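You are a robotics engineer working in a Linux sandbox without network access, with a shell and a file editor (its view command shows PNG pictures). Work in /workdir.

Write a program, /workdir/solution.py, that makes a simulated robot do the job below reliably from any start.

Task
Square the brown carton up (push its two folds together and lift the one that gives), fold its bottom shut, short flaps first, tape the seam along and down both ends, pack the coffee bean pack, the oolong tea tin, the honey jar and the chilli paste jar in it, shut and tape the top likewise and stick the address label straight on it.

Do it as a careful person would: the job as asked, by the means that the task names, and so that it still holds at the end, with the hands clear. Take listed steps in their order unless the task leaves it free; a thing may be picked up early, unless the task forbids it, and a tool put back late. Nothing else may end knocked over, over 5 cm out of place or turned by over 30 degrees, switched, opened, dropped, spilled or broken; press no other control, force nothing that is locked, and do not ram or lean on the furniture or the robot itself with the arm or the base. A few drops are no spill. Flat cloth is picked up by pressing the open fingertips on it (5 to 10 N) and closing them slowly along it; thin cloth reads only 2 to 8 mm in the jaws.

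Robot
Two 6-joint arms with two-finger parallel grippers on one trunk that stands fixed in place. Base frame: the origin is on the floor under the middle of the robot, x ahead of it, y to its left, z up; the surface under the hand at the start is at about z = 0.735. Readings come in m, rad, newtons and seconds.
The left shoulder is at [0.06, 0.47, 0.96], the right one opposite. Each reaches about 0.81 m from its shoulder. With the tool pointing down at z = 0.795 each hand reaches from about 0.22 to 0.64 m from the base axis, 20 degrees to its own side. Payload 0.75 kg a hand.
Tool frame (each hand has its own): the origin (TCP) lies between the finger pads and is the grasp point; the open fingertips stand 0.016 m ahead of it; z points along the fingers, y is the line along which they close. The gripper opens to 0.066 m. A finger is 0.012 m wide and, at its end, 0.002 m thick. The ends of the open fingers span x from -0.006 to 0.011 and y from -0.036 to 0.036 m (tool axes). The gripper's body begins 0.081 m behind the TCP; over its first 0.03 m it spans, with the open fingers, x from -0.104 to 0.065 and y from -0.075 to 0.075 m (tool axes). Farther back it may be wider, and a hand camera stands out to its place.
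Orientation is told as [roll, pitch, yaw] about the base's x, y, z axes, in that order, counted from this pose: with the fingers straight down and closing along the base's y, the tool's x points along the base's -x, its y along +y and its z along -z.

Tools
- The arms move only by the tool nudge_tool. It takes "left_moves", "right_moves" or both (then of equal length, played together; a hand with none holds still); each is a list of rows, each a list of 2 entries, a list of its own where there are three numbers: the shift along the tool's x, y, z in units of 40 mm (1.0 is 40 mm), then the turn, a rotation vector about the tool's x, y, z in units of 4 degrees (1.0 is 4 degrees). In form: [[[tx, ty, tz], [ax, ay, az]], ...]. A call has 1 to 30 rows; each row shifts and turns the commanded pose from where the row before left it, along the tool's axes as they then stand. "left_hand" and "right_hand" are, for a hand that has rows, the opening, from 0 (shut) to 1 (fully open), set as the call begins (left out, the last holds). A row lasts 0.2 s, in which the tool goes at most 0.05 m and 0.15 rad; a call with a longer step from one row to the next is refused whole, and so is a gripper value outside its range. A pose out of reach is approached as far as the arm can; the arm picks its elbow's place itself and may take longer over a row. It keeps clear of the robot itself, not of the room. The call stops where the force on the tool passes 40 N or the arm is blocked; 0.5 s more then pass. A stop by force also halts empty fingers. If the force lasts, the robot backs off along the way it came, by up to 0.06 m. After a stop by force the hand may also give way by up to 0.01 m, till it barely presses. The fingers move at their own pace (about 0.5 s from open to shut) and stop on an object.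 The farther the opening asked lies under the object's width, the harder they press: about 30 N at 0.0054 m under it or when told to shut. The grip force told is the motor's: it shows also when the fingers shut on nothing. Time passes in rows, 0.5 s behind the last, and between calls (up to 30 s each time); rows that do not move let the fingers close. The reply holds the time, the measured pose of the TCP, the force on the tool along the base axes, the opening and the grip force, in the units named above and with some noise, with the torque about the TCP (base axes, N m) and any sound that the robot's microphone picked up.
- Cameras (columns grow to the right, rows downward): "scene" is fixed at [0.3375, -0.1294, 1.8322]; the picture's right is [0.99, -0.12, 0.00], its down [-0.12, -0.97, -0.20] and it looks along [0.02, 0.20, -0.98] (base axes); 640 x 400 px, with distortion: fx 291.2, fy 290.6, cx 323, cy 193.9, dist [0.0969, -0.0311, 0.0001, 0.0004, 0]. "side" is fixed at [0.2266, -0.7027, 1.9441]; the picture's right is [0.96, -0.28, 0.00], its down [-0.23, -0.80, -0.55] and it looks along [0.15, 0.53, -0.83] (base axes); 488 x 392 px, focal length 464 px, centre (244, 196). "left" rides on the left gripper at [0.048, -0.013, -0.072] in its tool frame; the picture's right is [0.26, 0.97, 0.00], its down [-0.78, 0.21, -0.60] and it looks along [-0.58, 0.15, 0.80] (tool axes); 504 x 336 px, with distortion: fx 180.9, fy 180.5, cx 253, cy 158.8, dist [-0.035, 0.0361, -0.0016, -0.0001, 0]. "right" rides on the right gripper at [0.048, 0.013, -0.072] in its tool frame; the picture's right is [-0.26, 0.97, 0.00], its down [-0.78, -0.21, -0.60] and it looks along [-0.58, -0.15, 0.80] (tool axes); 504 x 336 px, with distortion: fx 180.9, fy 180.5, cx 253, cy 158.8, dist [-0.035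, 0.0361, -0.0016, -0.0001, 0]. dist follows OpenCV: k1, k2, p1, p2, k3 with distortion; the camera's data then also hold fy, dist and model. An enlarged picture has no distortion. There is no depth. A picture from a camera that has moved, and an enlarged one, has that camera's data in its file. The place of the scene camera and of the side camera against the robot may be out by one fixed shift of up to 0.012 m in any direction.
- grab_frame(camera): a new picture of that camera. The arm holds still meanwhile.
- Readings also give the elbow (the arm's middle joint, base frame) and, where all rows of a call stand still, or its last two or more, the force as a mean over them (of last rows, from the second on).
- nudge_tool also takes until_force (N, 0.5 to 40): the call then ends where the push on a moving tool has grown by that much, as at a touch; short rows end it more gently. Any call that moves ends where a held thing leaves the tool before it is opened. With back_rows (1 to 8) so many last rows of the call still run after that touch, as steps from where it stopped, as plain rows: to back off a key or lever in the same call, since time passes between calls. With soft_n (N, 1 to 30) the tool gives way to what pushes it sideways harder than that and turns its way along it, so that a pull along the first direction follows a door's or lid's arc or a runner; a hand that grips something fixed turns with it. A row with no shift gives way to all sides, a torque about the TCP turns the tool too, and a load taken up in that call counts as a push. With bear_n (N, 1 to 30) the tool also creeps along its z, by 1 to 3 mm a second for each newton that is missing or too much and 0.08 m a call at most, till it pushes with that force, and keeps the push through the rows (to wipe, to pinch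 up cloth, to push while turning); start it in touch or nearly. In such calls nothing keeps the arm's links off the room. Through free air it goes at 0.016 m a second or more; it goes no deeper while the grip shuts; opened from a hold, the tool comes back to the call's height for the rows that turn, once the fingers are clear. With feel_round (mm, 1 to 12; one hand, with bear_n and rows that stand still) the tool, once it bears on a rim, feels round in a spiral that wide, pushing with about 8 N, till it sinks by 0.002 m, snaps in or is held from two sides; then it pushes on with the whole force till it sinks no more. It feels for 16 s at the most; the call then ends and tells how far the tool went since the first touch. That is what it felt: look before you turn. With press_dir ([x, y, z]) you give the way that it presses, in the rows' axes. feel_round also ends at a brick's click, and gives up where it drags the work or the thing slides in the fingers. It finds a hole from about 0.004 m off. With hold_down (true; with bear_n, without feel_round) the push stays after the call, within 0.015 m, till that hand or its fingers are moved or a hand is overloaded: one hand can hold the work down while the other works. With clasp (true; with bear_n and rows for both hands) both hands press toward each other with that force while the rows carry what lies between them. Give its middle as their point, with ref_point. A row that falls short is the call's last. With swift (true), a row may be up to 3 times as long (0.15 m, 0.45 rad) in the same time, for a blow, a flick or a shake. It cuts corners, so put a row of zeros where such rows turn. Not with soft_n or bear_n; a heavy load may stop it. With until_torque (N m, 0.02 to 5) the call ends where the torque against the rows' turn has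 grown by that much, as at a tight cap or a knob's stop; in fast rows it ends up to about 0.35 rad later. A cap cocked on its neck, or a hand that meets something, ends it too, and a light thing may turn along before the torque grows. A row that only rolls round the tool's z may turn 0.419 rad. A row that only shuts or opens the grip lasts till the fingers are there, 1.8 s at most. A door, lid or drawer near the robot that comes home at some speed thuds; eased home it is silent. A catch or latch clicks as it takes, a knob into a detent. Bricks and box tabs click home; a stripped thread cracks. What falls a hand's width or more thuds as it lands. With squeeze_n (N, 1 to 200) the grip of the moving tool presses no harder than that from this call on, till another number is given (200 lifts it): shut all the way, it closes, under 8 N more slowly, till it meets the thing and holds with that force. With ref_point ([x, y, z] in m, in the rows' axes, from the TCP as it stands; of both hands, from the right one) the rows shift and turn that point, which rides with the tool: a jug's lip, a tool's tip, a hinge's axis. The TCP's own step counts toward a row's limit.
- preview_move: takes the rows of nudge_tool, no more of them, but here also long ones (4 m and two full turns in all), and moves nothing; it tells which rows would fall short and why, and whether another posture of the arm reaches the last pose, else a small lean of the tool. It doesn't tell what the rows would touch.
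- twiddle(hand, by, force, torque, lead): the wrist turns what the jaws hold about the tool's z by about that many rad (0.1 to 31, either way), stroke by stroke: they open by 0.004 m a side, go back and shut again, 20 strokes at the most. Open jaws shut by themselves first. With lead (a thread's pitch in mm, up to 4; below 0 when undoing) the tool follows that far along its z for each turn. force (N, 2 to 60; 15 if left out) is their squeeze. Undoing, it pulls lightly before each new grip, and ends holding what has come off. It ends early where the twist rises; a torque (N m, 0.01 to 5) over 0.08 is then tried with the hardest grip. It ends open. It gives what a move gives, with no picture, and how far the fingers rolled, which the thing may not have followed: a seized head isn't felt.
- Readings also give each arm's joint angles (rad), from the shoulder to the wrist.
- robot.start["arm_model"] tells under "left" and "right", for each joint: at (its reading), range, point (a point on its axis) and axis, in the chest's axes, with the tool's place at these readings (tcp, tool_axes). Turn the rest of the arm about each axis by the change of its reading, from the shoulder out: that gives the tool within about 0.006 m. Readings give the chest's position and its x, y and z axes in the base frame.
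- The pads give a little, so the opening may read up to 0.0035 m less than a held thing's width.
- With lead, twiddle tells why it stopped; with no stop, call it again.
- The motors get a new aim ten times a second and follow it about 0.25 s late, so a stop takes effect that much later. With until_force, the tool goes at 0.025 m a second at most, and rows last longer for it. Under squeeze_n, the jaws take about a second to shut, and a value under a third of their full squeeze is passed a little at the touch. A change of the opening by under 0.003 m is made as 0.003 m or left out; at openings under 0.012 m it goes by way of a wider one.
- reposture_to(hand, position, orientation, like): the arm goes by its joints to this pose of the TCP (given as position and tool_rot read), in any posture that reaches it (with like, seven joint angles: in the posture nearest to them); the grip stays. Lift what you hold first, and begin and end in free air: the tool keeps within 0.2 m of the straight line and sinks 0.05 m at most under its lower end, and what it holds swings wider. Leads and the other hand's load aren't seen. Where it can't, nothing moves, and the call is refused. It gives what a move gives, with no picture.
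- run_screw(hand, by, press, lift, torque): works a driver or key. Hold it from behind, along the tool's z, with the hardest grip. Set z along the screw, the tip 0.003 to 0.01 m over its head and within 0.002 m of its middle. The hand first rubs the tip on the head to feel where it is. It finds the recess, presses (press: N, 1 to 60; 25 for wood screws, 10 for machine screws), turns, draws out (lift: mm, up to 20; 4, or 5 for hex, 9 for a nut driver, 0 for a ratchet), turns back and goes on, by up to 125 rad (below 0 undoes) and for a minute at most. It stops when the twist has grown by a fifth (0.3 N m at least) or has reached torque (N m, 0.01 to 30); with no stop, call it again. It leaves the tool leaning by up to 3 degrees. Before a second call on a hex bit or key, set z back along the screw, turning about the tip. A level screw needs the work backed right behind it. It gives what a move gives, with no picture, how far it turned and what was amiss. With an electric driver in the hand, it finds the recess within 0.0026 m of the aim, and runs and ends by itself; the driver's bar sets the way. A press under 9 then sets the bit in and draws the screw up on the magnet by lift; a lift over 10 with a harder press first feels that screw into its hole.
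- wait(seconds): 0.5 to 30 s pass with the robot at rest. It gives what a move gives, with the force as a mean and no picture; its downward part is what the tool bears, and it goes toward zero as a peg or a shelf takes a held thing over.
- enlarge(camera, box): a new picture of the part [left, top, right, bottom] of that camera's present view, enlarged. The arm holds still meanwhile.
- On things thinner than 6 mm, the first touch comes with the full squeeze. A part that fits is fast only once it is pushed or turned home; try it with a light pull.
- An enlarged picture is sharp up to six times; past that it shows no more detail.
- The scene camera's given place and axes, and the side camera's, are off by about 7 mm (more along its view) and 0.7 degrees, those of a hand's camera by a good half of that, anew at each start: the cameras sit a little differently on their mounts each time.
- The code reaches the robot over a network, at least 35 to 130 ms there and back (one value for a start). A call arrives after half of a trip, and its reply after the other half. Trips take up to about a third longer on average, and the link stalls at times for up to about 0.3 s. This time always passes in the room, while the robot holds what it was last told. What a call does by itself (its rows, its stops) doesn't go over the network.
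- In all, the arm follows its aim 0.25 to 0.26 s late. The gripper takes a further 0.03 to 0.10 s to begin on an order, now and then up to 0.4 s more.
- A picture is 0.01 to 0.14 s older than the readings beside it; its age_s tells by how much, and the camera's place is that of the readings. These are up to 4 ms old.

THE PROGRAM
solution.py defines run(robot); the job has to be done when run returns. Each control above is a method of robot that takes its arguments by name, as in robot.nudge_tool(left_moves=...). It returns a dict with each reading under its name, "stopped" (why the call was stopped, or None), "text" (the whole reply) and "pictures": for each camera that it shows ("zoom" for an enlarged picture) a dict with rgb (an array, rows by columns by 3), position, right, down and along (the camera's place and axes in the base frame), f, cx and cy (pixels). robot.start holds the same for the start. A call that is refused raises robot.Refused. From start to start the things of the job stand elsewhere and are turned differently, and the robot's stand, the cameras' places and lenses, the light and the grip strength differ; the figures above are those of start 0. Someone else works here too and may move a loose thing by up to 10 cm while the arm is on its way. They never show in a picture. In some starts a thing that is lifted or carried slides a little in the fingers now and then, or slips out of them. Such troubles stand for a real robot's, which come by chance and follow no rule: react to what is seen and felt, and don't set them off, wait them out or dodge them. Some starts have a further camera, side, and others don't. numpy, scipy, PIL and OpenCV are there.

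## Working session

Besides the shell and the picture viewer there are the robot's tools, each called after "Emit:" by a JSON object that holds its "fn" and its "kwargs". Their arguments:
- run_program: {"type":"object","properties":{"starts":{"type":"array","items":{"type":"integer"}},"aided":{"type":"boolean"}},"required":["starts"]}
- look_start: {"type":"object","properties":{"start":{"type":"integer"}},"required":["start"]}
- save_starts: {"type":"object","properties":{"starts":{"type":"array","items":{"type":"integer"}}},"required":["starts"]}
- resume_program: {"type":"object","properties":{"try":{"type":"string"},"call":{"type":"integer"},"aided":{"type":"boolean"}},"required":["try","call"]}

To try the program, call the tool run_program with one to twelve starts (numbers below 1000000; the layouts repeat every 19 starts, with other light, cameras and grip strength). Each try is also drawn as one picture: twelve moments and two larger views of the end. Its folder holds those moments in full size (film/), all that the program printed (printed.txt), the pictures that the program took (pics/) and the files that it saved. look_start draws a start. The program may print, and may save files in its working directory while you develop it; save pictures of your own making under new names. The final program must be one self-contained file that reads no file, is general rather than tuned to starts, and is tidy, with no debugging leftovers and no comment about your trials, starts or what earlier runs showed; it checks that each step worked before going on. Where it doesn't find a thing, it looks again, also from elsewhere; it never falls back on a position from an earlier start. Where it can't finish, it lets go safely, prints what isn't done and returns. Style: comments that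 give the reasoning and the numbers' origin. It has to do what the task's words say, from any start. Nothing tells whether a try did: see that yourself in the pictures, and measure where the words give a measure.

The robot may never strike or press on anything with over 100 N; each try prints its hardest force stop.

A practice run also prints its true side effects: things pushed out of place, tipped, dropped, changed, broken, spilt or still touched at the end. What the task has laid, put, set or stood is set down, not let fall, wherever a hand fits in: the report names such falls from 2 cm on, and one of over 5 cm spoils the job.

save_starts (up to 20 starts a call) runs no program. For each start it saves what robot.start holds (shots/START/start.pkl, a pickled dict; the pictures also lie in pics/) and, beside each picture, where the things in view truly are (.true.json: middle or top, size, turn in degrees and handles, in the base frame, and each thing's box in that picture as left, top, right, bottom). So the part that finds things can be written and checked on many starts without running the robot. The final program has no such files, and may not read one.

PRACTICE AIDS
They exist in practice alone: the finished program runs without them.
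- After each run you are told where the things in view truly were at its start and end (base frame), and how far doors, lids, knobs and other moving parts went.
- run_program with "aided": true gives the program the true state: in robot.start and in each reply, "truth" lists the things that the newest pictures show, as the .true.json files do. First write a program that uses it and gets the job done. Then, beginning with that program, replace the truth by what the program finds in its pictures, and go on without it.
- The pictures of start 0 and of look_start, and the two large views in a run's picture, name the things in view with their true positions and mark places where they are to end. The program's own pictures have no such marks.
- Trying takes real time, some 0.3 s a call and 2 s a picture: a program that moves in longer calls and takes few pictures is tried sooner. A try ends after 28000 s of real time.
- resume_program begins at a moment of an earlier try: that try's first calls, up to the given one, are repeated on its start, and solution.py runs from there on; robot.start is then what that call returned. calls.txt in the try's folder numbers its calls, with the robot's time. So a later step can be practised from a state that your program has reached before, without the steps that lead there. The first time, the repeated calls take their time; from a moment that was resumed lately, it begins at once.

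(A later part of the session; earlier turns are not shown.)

```bash
cd /workdir && cat src/c5_eyes.py && cat src/c4_carton.py && cat e1.py && cat S
```

```text
class Eyes:
    """Finds the things, keeps their last poses and enters them into the room."""

    FINDERS = {"carton": find_flat, "gun": find_gun, "label": find_label,
               **{name: partial(find_good, name=name) for name in GOODS}}
    BOXES = {"gun": [(0 * Z, vec(0.054, 0.054, GUN_HALF), 0.054), (vec(-0.125, -0.026, 0), vec(0.065, 0.01, 0.02)),
                     (vec(0.085, -0.045, 0), vec(0.033, 0.028, GUN_HALF), 0.02), (vec(-0.05, -0.005, -0.026), vec(0.022, 0.027, 0.003))],
             "label": [(vec(0.026, 0, -0.0375), vec(0.059, 0.06, 0.0375)), (0 * Z, LABEL)],
             **{name: [(Z * size[2] / 2, vec(*size[:3]) / 2, size[0] / 2 * (size[0] == size[1]))] for name, size in GOODS.items()}}

    def __init__(self, rig):
        self.rig, self.room, self.cameras = rig, rig.room, Cameras(rig)
        self.at, self.wood, self.corner = {}, None, None
        self.carton, self.others = Carton(BASE), []     # the carton as it should be, and as it may be if a step has gone wrong
        self.quality = 0.0                      # how well its edges showed at the last look

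    def expect(self, **changes):
        """Notes what a step should have made of the carton."""
        self.others = [self.carton] + self.others[:1]
        self.enter_carton(self.carton._replace(**changes))

    def expect_lying(self, fold, skew):
        """The same for a carton that has been opened, which may have sprung back by any angle."""
        self.expect(**lying_at(fold, skew))
        self.others = [self.carton._replace(**lying_at(fold, other)) for other in (0, 20, 40, 58, 72, 86) if abs(other - skew) > 8]

    def enter_carton(self, carton):
        self.carton, self.room.things["carton"] = carton, carton.boxes()

    def enter(self, name, pose):
        if name == "carton":
            self.enter_carton(flat_carton(pose))
        else:
            self.at[name] = pose
            self.room.put(name, pose, *self.BOXES[name])

    def take_stock(self):
        """Finds all things. Returns the plan of the table and, for its pixels, the heights of the level faces."""
        views = self.cameras.survey()
        table = Plan(views, vec(0.52, 0.12, TABLE), (0.36, 0.8))
        self.wood = wood_tints(Plan(views, vec(0.48, 0.1, TABLE), (0.17, 0.5)))
        self.corner = find_corner(table, self.wood)
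        # The end of a wooden wall abuts on the table's left side, from 0.29 m behind that corner.
        self.room.put("wall", (self.corner, np.eye(3)), (vec(0.48, 0.25, 0.5), vec(0.2, 0.255, 1)))
        for name, finder in self.FINDERS.items():
            # Gun and label are sought where the right hand reaches, the goods where the left does; all before the leaflet.
            y = {"carton": 0.1, "gun": -0.25, "label": -0.25}.get(name, min(0.45, self.corner[1] - 0.2))
            score, pose = finder(views, self.wood, vec(self.corner[0] + 0.18, y), (0.21, 0.45 if name == "carton" else 0.32))
            P('   STOCK', name, round(score, 2), pose[0], round(heading(pose[1][:, 0]) / DEG, 1))  # DEV
            if score < 0.35:
                raise Trouble(f"the {name} is not in sight")
            self.enter(name, pose)
        tray = self.enter_tray(views)
        foot = find_leaflet(table, self.wood)
        if foot:
            self.room.put("leaflet", (foot[0], foot[1] @ rot_y(27 * DEG)), (vec(0.02, 0, 0.15), vec(0.02, 0.22, 0.15)))

        def hidden(*names):
            return grown(table.cover(self.room.corners(*names)), 4)

        seen, flat = Colours(table.rgb, self.wood), self.carton.flat()
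        wood = grown(grown((np.abs(seen.yellow) < 0.15) & (np.abs(seen.warm) < 0.2) & (seen.light > -0.7) & table.shown, 10), -10)
        heights = np.where(wood & ~hidden("tray", "leaflet", *self.FINDERS) & (table.grid[..., 0] > self.corner[0] + 0.005), TABLE, np.nan)
        # The flat carton's upper side rises from 7 mm at its left fold to 12 mm over the 0.15 m of its narrow wall.
        rise = np.clip((FLAT[1] - (table.grid - flat[0]) @ flat[1][:, 1]) / 0.15, 0, 1)
        for face, covered, z in (([placed(flat, block(0, FLAT))], hidden("gun", *GOODS), TABLE + 0.007 + 0.0052 * rise),
                                 ([placed(tray, block(0, vec(0.078, 0.078, 0)))], hidden(*GOODS), TRAY_FLOOR),
                                 ([placed(self.at["label"], block(0, LABEL))], hidden(), LABEL_HEIGHT)):
            heights = np.where(grown(table.cover(face), -3) & ~covered, z, heights)
        return table, heights

    def enter_tray(self, views):
        middle = np.mean([self.at[name][0] for name in GOODS], axis=0)
        tray = find_tray(views, self.wood, middle, self.room.corners(*GOODS))
        self.room.put("tray", tray, (0 * Z, TRAY, 0.015))
        return tray

    def scene(self, centre, radius):
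        """An enlarged picture of the scene camera, with the arms masked out."""
        view = self.cameras.zoom(centre, radius)
        if view is None:
            raise Trouble("something has got out of the scene camera's view")
        view.hidden = view.behind(np.concatenate([self.rig.arm_balls(hand) for hand in HANDS]))
        return view

    def close_up(self, hand):
        """A hand camera's picture, with its own fingers and the other arm masked out."""
        view, q = self.cameras.from_hand(hand)
        tool, half = self.rig.arms[hand].tool(q), self.rig.width(hand) / 2
        finger = np.r_[block(vec(0, half + 0.002, TIP), vec(0.007, 0.003, 0)), block(vec(0, half + 0.012, -0.04), vec(0.02, 0.013, 0))]
        view.hidden = view.cover([placed(tool, finger * vec(1, side, 1)) for side in (1, -1)]) | view.behind(self.rig.arm_balls(other_hand(hand)))
        return view

    def hides(self, balls, name):
        """The share of a thing that balls hide from the scene camera."""
        view = self.cameras.whole()
        thing = view.cover(self.room.corners(name))
        return (thing & view.behind(balls)).sum() / max(thing.sum(), 1)

    def view_of(self, name, wide):
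        """A picture of the scene camera round a thing; if wide, as far as someone may have moved it."""
        if name == "carton":
            return self.scene(place(self.carton.top, -Z * 0.04), 0.36 if wide else 0.25)
        view = self.scene(self.at[name][0], (0.28 if name == "gun" else 0.2) if wide else 0.17)
        view.hidden |= view.cover(self.room.corners("carton"))
        return view

    def find(self, name, view, wide, wood=None):
        """Looks for a thing in a picture, near its last place or widely round it. Enters it if it is there."""
        wood = wood or self.wood
        if name == "carton":
            return self.find_carton(view, wide, wood)
        near = self.at[name][0]
        reach = (0.24 if name == "gun" else 0.17) if wide else 0.08
        score, pose = self.FINDERS[name]([view], wood, near, (reach + 0.1 * (name == "gun"),) * 2)
        self.told(name, view, score, pose, wide)  # DEV
        if score > 0.55:        # true finds score 0.67 to 1, chance ones under 0.45
            self.enter(name, pose)
        return score > 0.55

    def find_carton(self, view, wide, wood):
        tracker, fits = Tracker(view, wood), []
        for guess in [self.carton] + self.others:
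            fits.append(tracker.fit(guess, *((132, 45) if wide else (36, 12)), (-8, 0, 8) if guess.lies() else (0,), (not guess.lies()) * (48 if wide else 24)))
        quality, carton = max(fits, key=lambda fit: fit[0] + 0.015 * (fit is fits[0]))
        if carton.skew > 83:
            score, flat = find_flat([view], wood, carton.lid()[0][0], (0.3, 0.35))
            carton, quality = flat_carton(flat), max(quality, 0.2) * (score > 0.8)
        self.told("carton", view, quality, carton, wide, [round(fit[0], 2) for fit in fits])  # DEV
        if quality < 0.17:
            return False
        self.others, self.quality = [], tracker.quality(carton)
        self.enter_carton(carton)
        self.review(tracker)
        return True

    def in_place(self, name, edges):
        """Whether a picture shows the outline of a small thing within 6 mm of where it was."""
        lines = placed(self.at[name], outline(name))
        tried = np.array(list(product(np.arange(-5, 6) * 0.003, repeat=2)))
        evidence, shift = edges.best(lambda numbers: lines + vec(*numbers, 0), tried, vec(0.002, 0.002))
        self.seen = name, round(evidence, 2), np.round(shift * 1000)  # DEV
        return evidence > 0.07 and norm(shift) < 0.006

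    def review(self, edges):
        """Finds those of the carton's neighbours anew that a picture of it does not show in their places."""
        view, found = edges.view, []
        hidden = view.hidden | view.cover(self.room.corners("carton"))
        for name in [name for name in self.at if name in self.room.things]:
            pixels = view.pixels(placed(self.at[name], outline(name)))
            if view.shows(pixels).all() and not sampled(hidden, pixels).any() and not self.in_place(name, edges):
                P('   REVIEW', *self.seen)  # DEV
                found.append(self.find(name, self.view_of(name, True), True) and name in GOODS)
        if sum(found) > 1 and all(name in self.room.things for name in GOODS):
            self.enter_tray([self.scene(self.at["honey jar"][0], 0.25)])

    def moved(self, name, hand):
        """Whether a thing is no longer where it was, now that the hand has come up to it and hides part of it."""
        if name != "carton":
            view = self.close_up(hand)
            out = not self.in_place(name, Edges(view))  # DEV
            self.told_moved(name, view, out, *self.seen[1:])  # DEV
            return not self.in_place(name, Edges(view))
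        view = self.view_of(name, False)
        quality, carton = Tracker(view, self.wood).fit(self.carton, 32, 6)
        distance, angle = apart(carton.lid()[0], self.carton.lid()[0])
        self.told_moved(name, view, quality < 0.55 * self.quality or distance > 0.008 or angle > 4 * DEG, round(quality, 2), round(self.quality, 2), round(distance * 1000), round(angle / DEG, 1))  # DEV
        return quality < 0.55 * self.quality or distance > 0.008 or angle > 4 * DEG

    def gun_in_hand(self):
        """The tool's pose in the frame of the gun, which droops, slides and wobbles between the fingers."""
        view, q = self.cameras.from_hand("right")
        tool = self.rig.arms["right"].tool(q)

        def grasp(numbers):
            droop, along, up, *wobble = numbers
            return GUN_GRASP[0] + vec(along, 0, up), rot_y(-droop) @ GUN_GRASP[1] @ rot(vec(wobble[0], 0, wobble[1]))

        tried = np.array(list(product(np.arange(0, 60, 3) * DEG, np.arange(-5, 3) * 0.003, np.arange(-2, 4) * 0.003, [0], [0])))
        evidence, numbers = Edges(view).best(lambda numbers: placed(compose(tool, invert(grasp(numbers))), GUN_RIMS),
                                             tried, vec(2 * DEG, 0.002, 0.002, 2 * DEG, 2 * DEG))
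        self.told_gun(view, evidence, numbers, grasp(numbers))  # DEV
        if evidence < 0.15:     # it scores 0.22 to 0.38
            raise Trouble("the tape gun does not sit in the hand as it should")
        return grasp(numbers)


# -------------------------------------------------------------------- carton
# The carton's frame lies in the middle of the hinges of the long flaps that are worked on: z out of that end, y along
# the seam, to the left. A flap is named by the axis that points out of its wall; its angle (degrees) counts inward.

OUTS = (X, -X, Y, -Y)


def hinge(out):
    return out * vec(WIDE, LONG, 0) - Z * 0.005 * abs(out[1])      # the short flaps' hinges lie 5 mm lower


def on_flap(out, angle, r, off=0.005):
    """The point r from a flap's hinge and `off` out of its middle plane."""
    c, s = np.cos(angle * DEG), np.sin(angle * DEG)
    return hinge(out) + (Z * c - out * s) * r + (Z * s + out * c) * off


def with_flap(out, angle, pose):
    """A pose that has turned with a flap by the angle."""
    turn = rot(np.cross(out, Z) * angle * DEG)
    return hinge(out) + turn @ (pose[0] - hinge(out)), turn @ pose[1]


class Carton(NamedTuple):
    top: tuple                  # the pose of its frame
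    skew: float = 0             # by how many degrees the short walls lean, their +x ends to the right
    upper: tuple = (0,) * 4     # the flaps' angles at that end, in the order of OUTS
    lower: tuple = (0,) * 4     # and at the other end

    def panels(self):
        """The four walls, the upper flaps and the lower ones: (pose in the carton's frame, half sizes) of each.

        A panel's x is its normal, its z points away from the carton's middle. The creases lie on the inner faces."""
        walls, upper, lower = [], [], []
        lean = rot_z(-self.skew * DEG)
        for out, up, low in zip(OUTS, self.upper, self.lower):
            axes = (np.eye(3) if out[0] else lean) @ rot_z(heading(out))
            middle = (lean @ out * 0.075 if out[0] else out * 0.11) + axes[:, 0] * CARD / 2 - Z * HALF_HIGH
            length, high = (LONG if out[0] else WIDE) - CARD / 4, HALF_HIGH + hinge(out)[2]
            walls.append(((middle, axes), vec(CARD / 2, length, high)))
            for flaps, angle, sense in ((upper, up, 1), (lower, low, -1)):
                turned = axes * vec(1, sense, sense) @ rot_y(-angle * DEG)
                flaps.append(((middle + Z * sense * high + turned[:, 2] * FLAP / 2, turned), vec(CARD / 2, length - 0.002, FLAP / 2)))
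        return walls + upper + lower

    def changed(self, change):
        """The carton shifted by change[:2] (mm), and with change[2:] (degrees) added to heading, skew and upper flaps."""
        skew = self.skew + change[3]
        at, axes = nudged(compose(self.top, (-Z * HALF_HIGH, np.eye(3))), (change[0] / 1000, change[1] / 1000, change[2] * DEG))
        if self.lies():
            at[2] = TABLE + CARD + 0.075 * np.cos(skew * DEG)
        return Carton(posed(axes, -Z * HALF_HIGH, at), skew, tuple(self.upper + np.asarray(change[4:])), self.lower)

    def boxes(self):
        return [(compose(self.top, pose), half, 0) for pose, half in self.panels()]

    def lies(self):
        return self.top[1][2, 2] < 0.5

    def lid(self):
        """The level frame in the middle of its upper side, and that side's half sizes."""
        if self.lies():
            return compose(self.left_fold(), (vec(0, -0.111 - 0.15 * np.sin(self.skew * DEG), 2 * WIDE), np.eye(3))), vec(HALF_HIGH + FLAP, LONG, 0)
        return self.top, vec(WIDE + CARD / 2, LONG + CARD / 2, 0)

    def flat(self):
        """Of a flat carton: the frame in its middle."""
        return compose(self.left_fold(), (Z * FLAT[2] - Y * FLAT[1], np.eye(3)))

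    def left_fold(self):
        """Of a lying carton: the frame on the table in the middle of its lower left edge."""
        at = place(self.top, vec(0, 0.111 + 0.075 * np.sin(self.skew * DEG), -HALF_HIGH))
        return vec(*at[:2], TABLE), rot_z(heading(self.top[1][:, 1]) - np.pi / 2)


def lying_at(fold, skew):
    """The frame and skew of a carton that lies with its lower left edge there."""
    at = vec(-HALF_HIGH, -0.111 - 0.075 * np.sin(skew * DEG), CARD + 0.075 * np.cos(skew * DEG))
    return {"top": compose(fold, (at, rot_y(-np.pi / 2))), "skew": skew}


def flat_carton(middle):
    return Carton(**lying_at(compose(middle, (Y * FLAT[1] - Z * FLAT[2], np.eye(3))), 88))


class Tracker(Edges):
    """Fits the carton's edges to a picture. Its shaded walls have the wood's colour, but its edges always show."""

    STEPS = np.linspace(-0.875, 0.875, 8)
    # Points on a panel, in its half sizes: along the hinge, the free edge and both sides, then over the face.
    MARKS = np.array([(0, y, z) for z, y in product((-1, 1), STEPS)] + [(0, y, z) for y, z in product((-1, 1), STEPS)]
                     + [(0, y, z) for y, z in product(STEPS, (-0.7, 0, 0.7))])

    def __init__(self, view, wood):
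        super().__init__(view)
        card = blur(Colours(view.rgb, wood).card, 2) * self.open
        self.fine, self.coarse = np.r_[self.fine, [card]], np.r_[self.coarse, [card]]

    def marks(self, carton):
        """The pixels of all panels' points."""
        return self.view.pixels(np.array([placed(pose, self.MARKS * half) for pose, half, _ in carton.boxes()]))

    def model(self, carton):
        """For the points of all panels: their pixels, the layer of evidence that they count in, and their weights."""
        boxes, eye = carton.boxes(), self.view.pose[0]
        points = np.array([placed(pose, self.MARKS * half) for pose, half, _ in boxes])
        pixels, shown = self.view.pixels(points), points[..., 2] > TABLE - 0.003
        for (at, axes), half, _ in boxes:
            own, seer = (points - at) @ axes, (eye - at) @ axes
            crossing = own + (seer - own) * (own[..., :1] / (own[..., :1] - seer[0] + 1e-9))
            shown &= ~((own[..., 0] * np.sign(seer[0]) < -0.003) & (np.abs(crossing[..., 1:]) < half[1:] + 0.001).all(-1))
        ways, lengths = self.courses(pixels[:, :32].reshape(12, 4, 8, 2))
        # A hinge shows the more the farther its flap is bent, and it is the flap's to count. Two walls share a corner.
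        lengths[:, 0] *= np.r_[np.zeros(4), np.minimum(np.abs(np.r_[carton.upper, carton.lower]) / 40, 1)][:, None]
        lengths[:4, 1:] *= vec(0, 0.5, 0.5)[:, None]
        # Card that faces upward has a colour of its own; a level flap counts as much as 150 pixels of edge.
        level = np.array([pose[1][2, 0] ** 2 * half[1] * half[2] * 1500 for pose, half, _ in boxes])
        weights = np.c_[lengths.reshape(12, 32), np.repeat(level[:, None], 24, 1)] * shown
        return pixels, np.c_[ways.reshape(12, 32), np.full((12, 24), self.WAYS)], weights

    def linear(self, carton, layers, count):
        """A score for arrays of small changes to the first `count` of a carton's numbers."""
        pixels, ways, weights = self.model(carton)
        used = weights > 0
        slopes = np.array([(self.marks(carton.changed(change)) - pixels)[used] for change in np.eye(8)[:count]])
        return lambda changes: self.read(layers, pixels[used] + np.tensordot(changes, slopes, 1), ways[used]) @ weights[used]

    def refined(self, carton, spread, layers):
        change, best = search(self.linear(carton, layers, len(spread)), spread)
        return best, carton.changed(np.r_[change, np.zeros(8 - len(spread))])

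    def with_flaps(self, carton, within):
        """The carton with each upper flap at the angle that fits best, up to `within` degrees from its own."""
        changes, fits = np.arange(-within, within + 1, 4), []
        for change in changes:
            pixels, ways, weights = self.model(carton.changed(np.r_[0, 0, 0, 0, [change] * 4]))
            fits.append((self.read(self.fine, pixels, ways) * weights)[4:8].sum(1) - 0.3 * abs(change))
        return carton.changed(np.r_[0, 0, 0, 0, changes[np.argmax(fits, axis=0)]])

    def quality(self, carton):
        """The mean evidence along the carton's edges in sight: 0.16 to 0.4 where it truly is, 0 at a chance place."""
        pixels, ways, weights = (part[:, :32] for part in self.model(carton))
        in_sight = (self.read(self.open[None], pixels, 0) * weights).sum()
        return float((self.read(self.fine, pixels, ways) * weights).sum() / max(in_sight, weights.sum() / 4))

    def fit(self, guess, reach, turn, skews=(0,), flaps=0):
        """(quality, carton): the best fit up to `reach` mm and `turn` degrees from the guess."""
        shifts = np.array(list(product(range(-reach, reach + 1, 4), repeat=2)))
        found = []
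        for yaw, skew in product(range(-turn, turn + 1, 3), skews):
            carton = guess.changed(vec(0, 0, yaw, skew, 0, 0, 0, 0))
            scores = self.linear(carton, self.coarse, 2)(shifts)
            found.append((scores.max(), carton.changed(np.r_[shifts[scores.argmax()], np.zeros(6)])))
        fits = []
        for _, carton in sorted(found, key=lambda pair: -pair[0])[:3]:
            carton = self.refined(carton, (3, 3, 1.5, 3), self.coarse)[1]
            if flaps:
                carton = self.with_flaps(carton, flaps)
            fits.append(self.refined(carton, (1.5, 1.5, 0.7, 1.5) + (2,) * 4 * bool(flaps), self.fine))
        carton = max(fits, key=lambda pair: pair[0])[1]
        return self.quality(carton), carton
def run(robot):
    job=new_job(robot); go(job,None,os.environ.get('LAST'))
#!/bin/bash
# S RUN FROMSTEP N start... : condensed logs
r=$1; f=$2; n=$3; shift 3
for s in "$@"; do echo == $s; sed -n "/STEP $f/,\$p" runs/${r}_start$s/log.txt | grep -v "^CK\|CHOICE.* 1.0 \|LOOK${X:+\|$X}" | sed 's/up \[0 0 0 0\] low \[0 0 0 0\]//; s/low \[0 0 0 0\]//; s/array//g; s/  */ /g; s/\[ /[/g; s/(\[/[/g; s/\])/]/g' | cut -c1-${C:-160} | head -$n; done
```

```bash
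cd /workdir && cat x/devtools.py
```

```text
# appended after the sources in dev builds
import pickle,json,os,time,sys,glob,copy,traceback
np.set_printoptions(precision=4,suppress=True,linewidth=190)
_LOG=None
QUIET=[True]
DRY=bool(os.environ.get('DRY'))
def P(*a):
    global _LOG
    if _LOG is None: _LOG=open('log.txt','a')
    print(*a,file=_LOG,flush=True)
def log_move(rig,hands,tag=None):
    r=rig.reading
    if not DRY and not r['stopped'] and 'out of reach' not in r['text']:
        with open('moves.pkl','ab') as f:
            for h in hands: a=rig.arms[h]; pickle.dump((h,a.command,rig.joints(h),a.goal,a.way,rig.force(h),vec(*r[h+'_ft_torque']),len(a.load)),f)
    extra=[l for l in r['text'].split('\n') if not l.startswith(('time','left_','right_','chest','left joints','right joints','stops so far')) and l]
    if tag: extra.append(tag)
    if QUIET[0] and not extra: return
    if extra and all(e.startswith('heard') for e in extra) and QUIET[0]: P(f'   #{rig.robot.n}',*extra); return
    for h in hands:
        (p,R),(gp,gR)=rig.pose(h),rig.goal(h)
        P(f"#{rig.robot.n} t={r['time']} {h[0]} {np.round(gp,3)} e{np.round((p-gp)*1000).astype(int)} r{np.round(rotvec(R@gR.T)/DEG,1)} F{rig.force(h)} w{r[h+'_width']} {r[h+'_finger_force']} q{np.round(rig.joints(h),2)}")
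    if extra: P('   !!',[f.name for f in traceback.extract_stack()[:-1] if f.name in Job.__dict__ or f.name in('travel','swing','settle')][-3:],extra)
_M=[1]
def log_choice(what,best): _M[0]=best[0]; P('   CHOICE',what,round(best[0],2),best[1] and np.round(best[1][0],3) if isinstance(best[1] and best[1][0],float) else str(best[1] and best[1][0]).replace('np.float64',''))
FRAME=[0,0,0]
def mine(t):
    t=dict(t); R=rot_z(FRAME[0]*DEG); f=lambda p:[round(float(v),4) for v in R@vec(*p)+vec(FRAME[1],FRAME[2],0)]
    for k in('centre','pivot','top'):
        if k in t: t[k]=f(t[k])
    if 'handles' in t: t['handles']=[f(p) for p in t['handles']]
    if 'yaw' in t: t['yaw']=round(t['yaw']+FRAME[0],1)
    return t
class Counted:
    def __init__(s,robot,n=0): s._r=robot; s.n=n; s.start=robot.start; s.Refused=robot.Refused; s.truth={}; s._t(robot.start)
    def _t(s,r):
        if r.get('truth'): s.truth={t['name'].replace('brown carton ',''):mine(t) for t in r['truth']}
    def __getattr__(s,k):
        f=getattr(s._r,k)
        def g(**kw):
            r=f(**kw); s.n+=1; s._t(r); return r
        return g
def truths(start):
    tr={}
    for f in glob.glob(f'/workdir/shots/{start%19}/pics/*.true.json')+glob.glob(f'/workdir/shots/{start%19+19}/pics/*.true.json'):
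        d=json.load(open(f))
        for t in (d if isinstance(d,list) else d.get('things',d)): tr[t['name']]=t
    return {n:mine(t) for n,t in tr.items()}
def true_pose(T,name):
    "pose in my conventions of gun, label, flat carton, goods"
    t=T.get({'gun':'red tape gun','label':'address label','carton':'brown carton'}.get(name,name))
    if not t: return None
    c=vec(*t['centre']); R=rot_z((t['yaw']+(90 if name in('label','carton') else 0))*DEG)
    if name=='gun': return c-R@vec(-.036,-.0095,0),R
    if name=='carton': return vec(*(c+R@vec(0,-.075,0))[:2],TABLE+FLAT[2]),R
    return (c,R) if name=='label' else (c-Z*GOODS[name][2]/2,R)
def true_carton(T,guess):
    "the true carton in the frame nearest to the guess, and which flaps were listed"
    th=next((T[n]['now'] if n!='back wall' else 180-T[n]['now'] for n in('left wall','right wall','back wall') if n in T),90-guess.skew)*DEG
    up=vec(np.cos(th),0,np.sin(th))*WIDE
    loc={'brown carton':-up,'back wall':up,'left wall':-X*LONG,'right wall':X*LONG}
    for e,s in(('bottom',-1),('top',1)):
        for n,p in(('front',Y*s*.051-up),('back',Y*s*.051+up),('left',vec(-LONG,s*.046,0)),('right',vec(LONG,s*.046,0))): loc[f'{n} {e} flap']=p
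    names=[n for n in loc if n in T]
    A=np.array([loc[n] for n in names]);B=np.array([T[n]['pivot' if 'flap' in n else 'centre'] for n in names])
    if len(A)<3 or np.linalg.svd(A-A.mean(0))[1][1]<.02: return None,None
    R=Rotation.align_vectors(B-B.mean(0),A-A.mean(0))[0].as_matrix(); c=B.mean(0)-R@A.mean(0)
    axes=min((np.c_[np.cross(R[:,0]*a,R[:,1]*b),R[:,0]*a,R[:,1]*b] for a in(1,-1) for b in(1,-1)),key=lambda m:norm(rotvec(m.T@guess.top[1])))
    d=axes.T@R@up; ang=[list(guess.upper),list(guess.lower)]; known=np.zeros((2,4),bool)
    for n in names:
        if 'flap' in n:
            p=axes.T@R@loc[n]; e=int(p[2]<0); i=(0 if p[0]>0 else 1) if n[0] in 'fb' else (2 if p[1]>0 else 3); ang[e][i]=round(T[n]['now'],1); known[e,i]=True
    return Carton((c+axes[:,2]*HALF_HIGH,axes),np.arctan2(-d[1]*np.sign(d[0]),abs(d[0]))/DEG,tuple(ang[0]),tuple(ang[1])),known
def show(c):
    z=c.top[1][:,2]
    return f"{np.round(c.top[0],3)} yaw {heading(c.top[1][:,1])/DEG-90:.1f} tilt {np.arccos(np.clip(z[2],-1,1))/DEG:.0f} skew {c.skew:.0f} up {np.round(c.upper).astype(int)} low {np.round(c.lower).astype(int)}"
def gunpose(rig,grasp,hand='right'):
    "grasp (tool in gun frame) refitted from the truth"
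    g=rig.robot.truth.get('red tape gun')
    if not g: P('   (no gun truth)'); return grasp
    tool=rig.pose(hand)
    def mk(x): return grasp[0]+vec(x[0],0,x[1]),rot_y(x[2])@grasp[1]@rot(vec(x[3],0,x[4]))
    def res(x):
        G=compose(tool,invert(mk(x)))
        return np.r_[place(G,vec(-.036,-.0095,0))-g['centre'],place(G,vec(-.128,-.026,0))-g['handles'][0],x[:2]*.2,x[3:]*.01]
    f=least_squares(res,np.zeros(5)); out=mk(f.x); z=out[1][:,2]
    P('   GUN phi',round(np.arctan2(z[0],-z[2])/DEG,1),'at',out[0],'wobble',np.round(f.x[3:]/DEG,1),'res',np.round(f.fun[:6]*1000),'w',rig.width(hand))
    return out
def pack_view(v):
    v=copy.copy(v); v.hidden=np.packbits(v.hidden>0); v.rgb=cv2.imencode('.jpg',v.rgb,[cv2.IMWRITE_JPEG_QUALITY,96,cv2.IMWRITE_JPEG_SAMPLING_FACTOR,cv2.IMWRITE_JPEG_SAMPLING_FACTOR_444])[1]; return v
def records(path):
    out=[]
    with open(path+'/rec.pkl','rb') as f:
        while True:
            try: out.append(pickle.load(f))
            except EOFError: return out
def unpack(r):
    v=copy.copy(r['view']); v.rgb=cv2.imdecode(v.rgb,1); n=v.rgb.shape[:2]
    v.hidden=np.unpackbits(v.hidden)[:n[0]*n[1]].reshape(n) if hasattr(v,'hidden') else np.zeros(n,np.uint8); return v
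class Recording:
    "mix-in: notes, records and checkpoints"
    step=''
    def record(s,kind,name,view,**more):
        rig=s.rig; T=rig.robot.truth; true,known=true_carton(T,s.carton) if T else (None,None)
        r=dict(kind=kind,name=name,step=s.step,n=rig.robot.n,view=pack_view(view),T=T,guess=s.carton,true=true,known=known,at=dict(s.at),wood=s.wood,
               tools={h:rig.pose(h) for h in HANDS},q={h:rig.joints(h)+rig.arms[h].offset for h in HANDS},w={h:rig.width(h) for h in HANDS},load=len(rig.arms['right'].load),**more)
        with open('rec.pkl','ab') as f: pickle.dump(r,f)
        return r
    def carton_view(s): return s.cameras.zoom(place(s.carton.top,-Z*.04),.24)
    def note(s,tag,skew=None):
        if DRY: return
        rig=s.rig; r=s.record('note',tag,s.carton_view()); t=f"   > #{rig.robot.n} {tag}: "+(show(r['true']) if r['true'] else '?')
        if tag.startswith('label') and 'address label' in r['T']: l=r['T']['address label']; t+=f" label {l['centre']} {l['yaw']} {l['tilt']} {l['foot_top_z']}"
        if s.step in [n.split()[0] for n in GOODS]: t+=str([(l['centre'],l['yaw'],l['tilt']) for n,l in r['T'].items() if n.startswith(s.step)])
        P(t,*[np.round(rig.miss(h)*1000).astype(int) for h in HANDS],[rig.width(h) for h in HANDS])
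        if skew is not None and r['true'] and abs(r['true'].skew-skew)>15: raise Trouble('DEV: not opened')
    def stage(s,name):
        if DRY: return
        job=s.job; rb=s.rig.robot; s.rig.robot=None
        pickle.dump((job,rb.n,list(FRAME)),open(f'ck_{name}.pkl','wb')); s.rig.robot=rb; P('CK',name,rb.n,'t',s.rig.reading['time'])
def cerr(c,r):
    true=r['true']
    if not true: return 'no truth'
    mid=lambda c:place(c.top,-Z*HALF_HIGH)
    e=np.r_[(mid(c)-mid(true))[:2]*1000,wrap(heading(c.top[1][:,1])-heading(true.top[1][:,1]))/DEG,c.skew-true.skew,np.where(r['known'][0],np.subtract(c.upper,true.upper),0)]
    return ('!! ' if (np.abs(e[:6])>[4,4,2,5,10,10]).any() else '')+'err '+str(np.round(e).astype(int))+(' low '+str(np.round(true.lower).astype(int)) if max(np.abs(np.subtract(true.lower,c.lower)))>8 else '')+(' TILT' if true.top[1][:,2]@c.top[1][:,2]<.997 else '')
class DevEyes(Recording,Eyes):
    "the real eyes, with the truth beside them in the log"
    def told(s,name,view,score,pose,wide,more=''):
        r=s.record('look',name,view,found=pose,others=list(s.others),score=score,wide=wide)
        if name=='carton': P(f'   CARTON #{r["n"]}','WIDE'*wide,more,show(pose),cerr(pose,r)); return
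        t=true_pose(r['T'],name); err=t and np.round(np.r_[(pose[0]-t[0])[:2]*1000,wrap(heading(pose[1][:,0])-heading(t[1][:,0]),np.pi)/DEG*(name in('gun','label','coffee bean pack'))],1)
        P('   SEEN','WIDE'*wide,name,round(score,2),np.round(pose[0],3),round(heading(pose[1][:,0])/DEG),'moved',np.round((pose[0]-s.at[name][0])*1000),'err',err,'!!'*bool(t and norm(err[:2])>4))
    def told_moved(s,name,view,out,*more):
        s.record('moved' if name=='carton' else 'hand',name,view,more=more); P('   !! MOVED' if out else '   LOOK still',name,*more)
    def told_gun(s,view,evidence,numbers,grasp):
        r=s.record('gun','gun',view,found=grasp); t=r['T'].get('red tape gun'); G=compose(s.rig.pose('right'),invert(grasp))
        P('   GUN %.2f phi %.0f'%(evidence,numbers[0]/DEG),np.round(numbers[1:3]*1000),np.round(numbers[3:]/DEG),t and np.round(np.r_[G[1].T@(place(G,vec(-.036,-.0095,0))-t['centre']),G[1].T@(place(G,vec(-.128,-.026,0))-t['handles'][0])]*1000).astype(int))
class DryEyes(Recording,Eyes):
    def view_of(s,*a): pass
    def find(s,*a): return True
    def moved(s,*a): return False
    def gun_in_hand(s): return GUN_GRASP[0],rot_y(-float(os.environ.get('PHI',27))*DEG)@GUN_GRASP[1]
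def fit_frame(eyes):
    eyes.rig.robot.grab_frame(camera='scene'); T=eyes.rig.robot.truth
    pairs=[(true_pose(T,n)[0][:2],p[0][:2]) for n,p in [*eyes.at.items(),('carton',eyes.carton.flat())] if true_pose(T,n)]; a,b=map(np.array,zip(*pairs))
    f=least_squares(lambda x:(a@rot_z(x[0]*DEG)[:2,:2].T+x[1:]-b).ravel()*1000,np.zeros(3),loss='soft_l1'); FRAME[:]=f.x; P('FRAME',f.x,'res',np.round(f.fun))
def new_job(robot,kind=DevEyes,cache=True):
    if DRY:
        rig=Rig(Counted(robot)); eyes=DryEyes(rig); job=eyes.job=Job(rig,eyes); rig.check_hold=lambda w:None
        rig.room.things,eyes.at,eyes.corner,eyes.carton=pickle.load(open(f'/workdir/x/lay/{robot.number%19}.pkl','rb')); eyes.enter('carton',eyes.at.pop('carton')); job.park(*HANDS); return job
    rig=Rig(Counted(robot)); eyes=kind(rig); job=eyes.job=Job(rig,eyes); c=eyes.cameras
    f='/workdir/x/cache/%s.pkl'%'_'.join('%.4f'%v for v in c.given.pose[0])
    if cache and os.path.exists(f):
        c.scene_error,c.mount_error,arms=pickle.load(open(f,'rb'))
        for h in HANDS: rig.arms[h].offset,rig.arms[h].base=arms[h]
        rig.room.put("all", BASE, (vec(0.6, 0, 0.78), vec(0.6, 1, 0.05)), (vec(0.8, 0, 0.87), vec(0.17, 0.8, 0.17)),(vec(0.8, 0.8, 1), vec(0.31, 0.29, 1)))
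        job.park(*HANDS); rig.room.remove('all'); eyes.take_stock()
    else:
        job.get_ready()
        out=(c.scene_error,c.mount_error,{h:(rig.arms[h].offset,rig.arms[h].base) for h in HANDS})
        try: pickle.dump(out,open(f,'wb'))
        except OSError: pickle.dump(out,open('cache_'+os.path.basename(f),'wb'))
    if robot.start.get('truth'): fit_frame(eyes)
    eyes.stage('ready'); return job
def resume(robot,run,name,kind=None):
    job,n,FRAME[:]=pickle.load(open(f'/workdir/runs/{run}/ck_{name}.pkl','rb'))
    job.rig.robot=Counted(robot,n); Fake.rig=job.rig
    if kind: job.eyes.__class__=kind
    return job
def go(job,first=None,last=None):
    steps=job.steps(); names=[s[0] for s in steps]
    for name,*step in steps[names.index(first) if first else 0:names.index(last)+1 if last else None]:
        job.eyes.step=name; P('STEP',name)
        try: job.attempt(name,*step)
        except Exception as e:
            if not isinstance(e,Trouble): P(traceback.format_exc()); DRY and traceback.print_exc()
            P('TROUBLE',name,e); job.eyes.note('trouble')
            if DRY: print('TROUBLE',name,e)
            return False
        job.eyes.stage(name)
    job.park(*HANDS); job.eyes.note('end'); P('DONE'); return True
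class Fake:
    "kinematic stand-in for dry runs of experiments"
    Refused=type('Refused',(Exception,),{})
    def __init__(s,start):
        s.number=start; s.start=pickle.load(open(f'/workdir/shots/{start%19}/start.pkl','rb')); s.start.pop('truth',0)
        s.r=dict(s.start); s.r['text']=''; s.r['stopped']=None; s.rows=0
    def _go(s,**kw):
        for h in HANDS:
            s.r[h+'_joint angles']=np.insert(Fake.rig.arms[h].goal,2,0); s.r[h+'_position']=forward(h,Fake.rig.arms[h].goal)[0]
            if h+'_hand' in kw: s.r[h+'_width']=kw[h+'_hand']*MAX_OPENING
        s.rows+=max(len(kw.get('left_moves',[])),len(kw.get('right_moves',[])))+3; s.r['time']=s.rows*.2
        return dict(s.r)
    nudge_tool=reposture_to=wait=_go
_init=Rig.__init__
def _init2(s,*a): _init(s,*a); Fake.rig=s
Rig.__init__=_init2
_track=Arm.track
def _track2(s,poses,start):
    out=_track(s,poses,start)
    if out is None and sys._getframe(1).f_code.co_name=='move':
        for i,p in enumerate(poses):
            q=s.solve(p,start)
            if q is None or slack(q)<.04 or np.abs(q-start).max()>.7: P('TRACK FAIL',s.hand,i,len(poses),p[0],'z',p[1][:,2],'q',q,'from',start); break
            start=q
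    return out
Arm.track=_track2
_choose=Rig.choose
def explain(s,options,routes_of,what,skip,opening):
    best=None; reach={}
    for o in options:
        routes=routes_of(o); sk=tuple(skip)+tuple(routes); ms={h:s.merit(h,r,sk,opening) for h,r in routes.items()}; m=min(v[0] for v in ms.values())
        m-=.01*sum(not postures(h,p) for h,r in routes.items() for p in r)
        if best is None or m>best[0]: best=m,o,routes,ms,sk
    m,o,routes,ms,sk=best; out=f'WHY {what} {m:.2f} {o}'.replace('np.float64','')
    for hand,(mm,tr) in ms.items():
        if tr is None: out+=f' | {hand} no track '+str([round(max(map(slack,postures(hand,p)),default=-9),2) for p in routes[hand]])
        elif mm<1:
            B=np.array([s.arms[hand].balls(q,s.width(hand) if opening is None else opening) for q in tr]); g={n:s.room.gaps(B,[k for k in s.room.things if k!=n]) for n in s.room.things if n not in sk}
            k=int(np.argmin([slack(q) for q in tr]))
            out+=f' | {hand} slack {slack(tr[k]):.2f} @{k}/{len(tr)} '+(str(np.round(tr[k],1)) if slack(tr[k])<.2 else '')+' '.join(f'{n[:6]} {v.min()*1000:.0f}@{v.min(1).argmin()} b{v.min(0).argmin()}' for n,v in g.items() if v.min()<.012)
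    P(out)
    if DRY: print(out)
def _choose2(s,options,routes_of,what,skip=(),opening=None):
    try: out=_choose(s,options,routes_of,what,skip,opening)
    except Trouble:
        explain(s,options,routes_of,what,skip,opening)
        raise
    if os.environ.get('WHY') and os.environ['WHY'] in what and _M[0]<.6: explain(s,[out[0]],routes_of,what,skip,opening)
    return out
Rig.choose=_choose2
```

```bash
cd /workdir && cat src/c3_eyes.py | sed -n 1,152p && cat x/k35.py && cat x/ds.py && ls runs | tail -12
```

```text
# -------------------------------------------------------------------- things

LONG, WIDE, HALF_HIGH, CARD, FLAP = 0.1118, 0.0768, 0.051, 0.0035, 0.076
FLAT = vec(0.1255, 0.186, 0.005)
ROLLER, ROLLER_RADIUS = vec(0.1055, -0.0612, 0), 0.012
GUN_HALF = 0.029
HUB = circle(Z * GUN_HALF, 0.0365)
HANDLE = block(vec(-0.125, -0.026, 0), vec(0.065, 0.0095, 0.019))
LABEL, LABEL_HEIGHT = vec(0.057, 0.038, 0), 0.81
TRAY = vec(0.093, 0.093, 0.007)
TRAY_FLOOR = TABLE + 0.005
GOODS = {"coffee bean pack": (0.052, 0.036, 0.078, -0.088), "chilli paste jar": (0.052, 0.052, 0.05, -0.041),
         "honey jar": (0.048, 0.048, 0.062, 0.012), "oolong tea tin": (0.05, 0.05, 0.072, 0.073)}


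GUN_GRASP = vec(-0.073, -0.026, 0.004), rot_z(np.pi) @ DOWN
# The rims that the hand's camera sees of the held gun: the hub's, and the tape roll's upper and lower one.
GUN_RIMS = np.array([[rot_z(angle * DEG) @ vec(radius, 0, z) for angle in np.linspace(*arc, 24)]
                     for radius, z, arc in ((0.0363, 0.025, (110, 280)), (0.0524, 0.024, (110, 280)), (0.0524, -0.024, (165, 205)))])


def outline(name):
    """Lines round a thing's top, in its own frame."""
    if name == "gun":
        return np.array([circle(Z * 0.025, 0.0363), circle(Z * 0.024, 0.0524)])
    half, z = (LABEL, 0) if name == "label" else (vec(*GOODS[name][:2], 0) / 2, GOODS[name][2])
    if half[0] == half[1]:
        return circle(Z * z, half[0])[None]
    corners = half * np.array([(1, 1, 0), (-1, 1, 0), (-1, -1, 0), (1, -1, 0)]) + Z * z
    return np.linspace(corners, np.roll(corners, 1, 0), 12, axis=1)[:, 1:-1]


class Colours:
    """Evidence (-1 to 1) for each material in a picture. The tints count from the table's wood, which takes out the
    camera's colour cast; the card is 0.10 less warm than the wood, white and grey 0.27 less warm and 0.3 less yellow."""

    def __init__(self, rgb, wood):
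        self.light, self.warm, self.yellow = (tint - own for tint, own in zip(tints(rgb), wood))
        self.clipped = rgb[..., 0] > 250
        self.grey = np.minimum(ramp(-self.warm, 0.1, 0.2), ramp(-self.yellow, 0.1, 0.22))
        self.red = ramp(self.warm - self.yellow, 0.2, 0.6)
        self.white = np.minimum(self.grey, ramp(blur(rgb.min(-1), 0.8) / min(np.exp(wood[0] + 0.5), 255), 0.6, 0.9))
        self.black = np.minimum(self.grey, ramp(-self.light, 0.3, 0.7))
        card = np.minimum(ramp(-self.warm, 0.01, 0.09), ramp(-np.abs(self.yellow), -0.16, -0.08))
        self.card = np.float32(np.where((self.grey > 0) | self.clipped & (card > -0.5), 0, card))


def wood_tints(plan):
    light, warm, yellow = (tint[plan.shown] for tint in tints(plan.rgb))
    brown = (np.abs(warm - 0.28) < 0.17) & (np.abs(yellow - 0.3) < 0.15)
    return np.median(light[brown]), np.percentile(warm[brown], 65), np.median(yellow[brown])


def outline_step(plan, outline, outward, width=0.0015):
    """A score for shifts and turns of an outline: the mean step in colour across it."""
    log = np.log(blur(plan.rgb, 0.8) + 8)

    def score(pose):
        outer, inner = (sampled(log, plan.pixels(placed(pose, outline + outward * side))) for side in (width, -width))
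        return np.sqrt(np.linalg.norm(outer - inner, axis=1)).mean()
    return score


def find_flat(views, wood, near, reach):
    plan = Plan(views, vec(*near[:2], TABLE + FLAT[2]), reach)
    card = Colours(plan.rgb, wood).card
    _, pose = plan.find(card, box_pattern(*FLAT[:2], 0.02), 245, range(-42, 43, 6))
    solid = block(0, FLAT)
    score, pose = polished(pose, lambda p: total(card, plan.cover([placed(p, solid)])), (0.006, 0.006, 0.05))
    return score / max(total(np.abs(card), plan.cover([placed(pose, solid)])), 8000), pose


def find_gun(views, wood, near, reach):
    plan = Plan(views, vec(*near[:2], TABLE + 2 * GUN_HALF), reach)
    seen = Colours(plan.rgb, wood)
    _, (at, _) = plan.find(seen.red, disc_pattern(0.037, 0.014), 52)
    roller = np.r_[circle(ROLLER + Z * GUN_HALF, ROLLER_RADIUS), circle(ROLLER - Z * GUN_HALF, ROLLER_RADIUS)]

    def score(pose):
        return total(seen.red, plan.cover([placed(pose, HUB), placed(pose, HANDLE)])) + total(seen.black, plan.cover([placed(pose, roller)]))

    pose = max(((at - Z * GUN_HALF, rot_z(yaw * DEG)) for yaw in range(-180, 180, 4)), key=score)
    best, pose = polished(pose, score, (0.002, 0.002, 0.04))
    return best / 7500, pose


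def find_label(views, wood, near, reach, height=LABEL_HEIGHT):
    plan = Plan(views, vec(*near[:2], height), reach)
    white = cv2.morphologyEx(Colours(plan.rgb, wood).white, cv2.MORPH_CLOSE, np.ones((9, 9), np.uint8))
    score, pose = plan.find(white, box_pattern(*LABEL[:2]), 85, range(-90, 90, 10))
    return score / 2, polished(pose, lambda p: total(white, plan.cover([placed(p, block(0, LABEL))])), (0.002, 0.002, 0.08))[1]


def find_good(views, wood, near, reach, name):
    width, length, height = GOODS[name][:3]
    plan = Plan(views, vec(*near[:2], TRAY_FLOOR + height), reach)
    seen = Colours(plan.rgb, wood)
    if width == length:
        rough = blur(np.abs(seen.light - blur(seen.light, 2)), 1)
        # The metal lid is pale or brown by what it mirrors, but keeps yellowness - 0.6 warmth between 0.24 and 0.3.
        gold = np.min([ramp(-np.abs(seen.yellow - 0.6 * seen.warm - 0.29), -0.17, -0.08),
                       ramp(-np.abs(seen.warm - 0.04), -0.3, -0.2), ramp(-rough, -0.06, -0.03)], axis=0)
        lid = {"chilli paste jar": seen.red, "honey jar": seen.black, "oolong tea tin": gold}[name]
        score, pose = plan.find(lid, disc_pattern(width / 2), 36)
        ring = circle(0, 1, 72)
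        step = outline_step(plan, ring * width / 2, ring)
        inside = np.r_[ring * (width / 2 - 0.006), ring[::2] * width / 4]
        pose = max((nudged(pose, (x / 1000, y / 1000, 0)) for x, y in product(range(-15, 16), repeat=2)),
                   key=lambda p: step(p) - 3 * sampled(rough, plan.pixels(placed(p, inside))).mean())
    else:
        # The pack is known by the word on its top: dark marks, unlike those that run on as joints in the wood do.
        ink = cv2.morphologyEx(seen.light, cv2.MORPH_BLACKHAT, np.ones((7, 7), np.uint8))
        rulers = [cv2.line(np.zeros((25, 25), np.uint8), *np.int32([12.5 + way[:2], 12.5 - way[:2]]).tolist(), 1) for way in circle(0, 12, 32)[:16]]
        ink -= np.max([cv2.morphologyEx(ink, cv2.MORPH_OPEN, ruler) for ruler in rulers], axis=0)
        plain = np.minimum(ramp(-ink, -0.2, 0), ramp(-np.abs(seen.warm) - 0.4 * np.abs(seen.yellow - 0.1), -0.25, -0.1))

        def word(u, v):
            line = (np.abs(u) < 0.0215) & (np.abs(v) < 0.0045)
            return 1.6 * against((np.abs(u) < 0.023) & (np.abs(np.abs(v) - 0.0105) < 0.005), line) + 0.6 * line / line.sum()

        score, pose = plan.find(plain, word, 32, range(0, 180, 3))
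    return score / 2, shifted(pose, -Z * height)


def find_tray(views, wood, near, goods):
    plan = Plan(views, vec(*near[:2], TABLE + 2 * TRAY[2]), (0.25, 0.25))
    seen = Colours(plan.rgb, wood)
    wicker = ramp(blur(np.abs(seen.light - blur(seen.light, 2)), 2), 0.01, 0.06) * (seen.grey < 0) * (1 - plan.cover(goods))
    return shifted(plan.find(wicker, box_pattern(*TRAY[:2]), 150, range(0, 90, 3))[1], -Z * TRAY[2])


def find_leaflet(table, wood):
    """The foot of the leaflet that leans behind the things: the longest near edge of the largest white patch."""
    seen = Colours(table.rgb, wood)
    white = grown(seen.grey > 0, 3) & (seen.light > -0.45) & (table.grid[..., 0] > 0.56)
    patches = cv2.findContours(np.uint8(white), cv2.RETR_EXTERNAL, cv2.CHAIN_APPROX_SIMPLE)[0]
    patch = max(patches, key=cv2.contourArea, default=None)
    if patch is None or cv2.contourArea(patch) < 8000:
        return None
    corners = np.array([table.grid[row, col] for col, row in cv2.approxPolyDP(cv2.convexHull(patch), 6, True)[:, 0]])
    a, b = max(zip(corners, np.roll(corners, 1, 0)), key=lambda edge: abs(edge[0][1] - edge[1][1]) - 3 * (edge[0][0] + edge[1][0]) / 2)
    return (a + b) / 2, rot_z(wrap(heading(b - a) - np.pi / 2, np.pi))


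def find_corner(table, wood):
    """The table's near left corner, where the wood begins beside the darker, redder floor."""
    seen = Colours(table.rgb, wood)
    top = (np.abs(seen.yellow) < 0.12) & (np.abs(seen.warm) < 0.15) & (seen.light > -0.6) & table.shown
    row = np.argmax(top[:, np.abs(table.grid[0, :, 1] - 0.1) < 0.4].mean(1) > 0.5)
    return table.grid[row, np.nonzero(top[row + 10:row + 280].mean(0) > 0.2)[0].max(initial=0)]
import sys; sys.path.insert(0,'/workdir/x')
from full import *
np.set_printoptions(precision=2)
wall,pressed=-(LONG+CARD/2+ROLLER_RADIUS),ROLLER_RADIUS-.018
def route(top,phi,first,second,tilt,yaw=0):
    grasp=GUN_GRASP[0],rot_y(-phi*DEG)@GUN_GRASP[1]
    def gun(s,z,lean,tilt=0):
        u=-Z*np.cos(lean*DEG)-Y*np.sin(lean*DEG); axes=np.c_[u,np.cross(u,X),-X]@rot_y(tilt*DEG)
        return compose((top,rot_z(yaw*DEG)),compose(posed(axes,ROLLER,vec(0,s,z+CARD)),grasp))
    on_wall=[(wall-.025,-.035),(wall+.014,-.035),(wall+.014,.003),(wall-.006,0)]
    on_top=[(-.104,.03,0),(-.104,pressed,0),(.018,pressed,-5),(0,.04,-5),(-.1,.1,-5)]
    return [gun(s,z,first) for s,z in on_wall]+[gun(wall-.004,.035,first,tilt/2),gun(wall+.008,.04,(first+second)/2,tilt)]+[gun(s,z,second+m) for s,z,m in on_top]
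if __name__=='__main__':
  for top in(vec(.4,.1,.912),vec(.4,.13,.838)):
    for p in route(top,44,-56,-5,0): print([q[3:] for q in postures('right',p)])
    print()
import sys; sys.path.insert(0,'/workdir/x')
from full import *
import collections
def dataset(runs=None):
    out=[]
    for d in sorted(glob.glob('/workdir/runs/*/rec.pkl')):
        run=d.split('/')[-2]
        if runs and not any(run.startswith(r) for r in runs): continue
        try: rs=records(os.path.dirname(d))
        except Exception as e: print(run,e); continue
        for r in rs: r['run']=run; out.append(r)
    return out
if __name__=='__main__':
    D=dataset(); c=collections.Counter((r['step'],r['kind'],r['name'] if r['kind']!='note' else '') for r in D)
    for k,v in sorted(c.items()): print(k,v,end='; ')
    print(collections.Counter(r['run'] for r in D))
099_start2
099_start3
099_start6
099_start9
100_start0
100_start1
100_start16
100_start2
100_start3
100_start6
100_start7
100_start9
```

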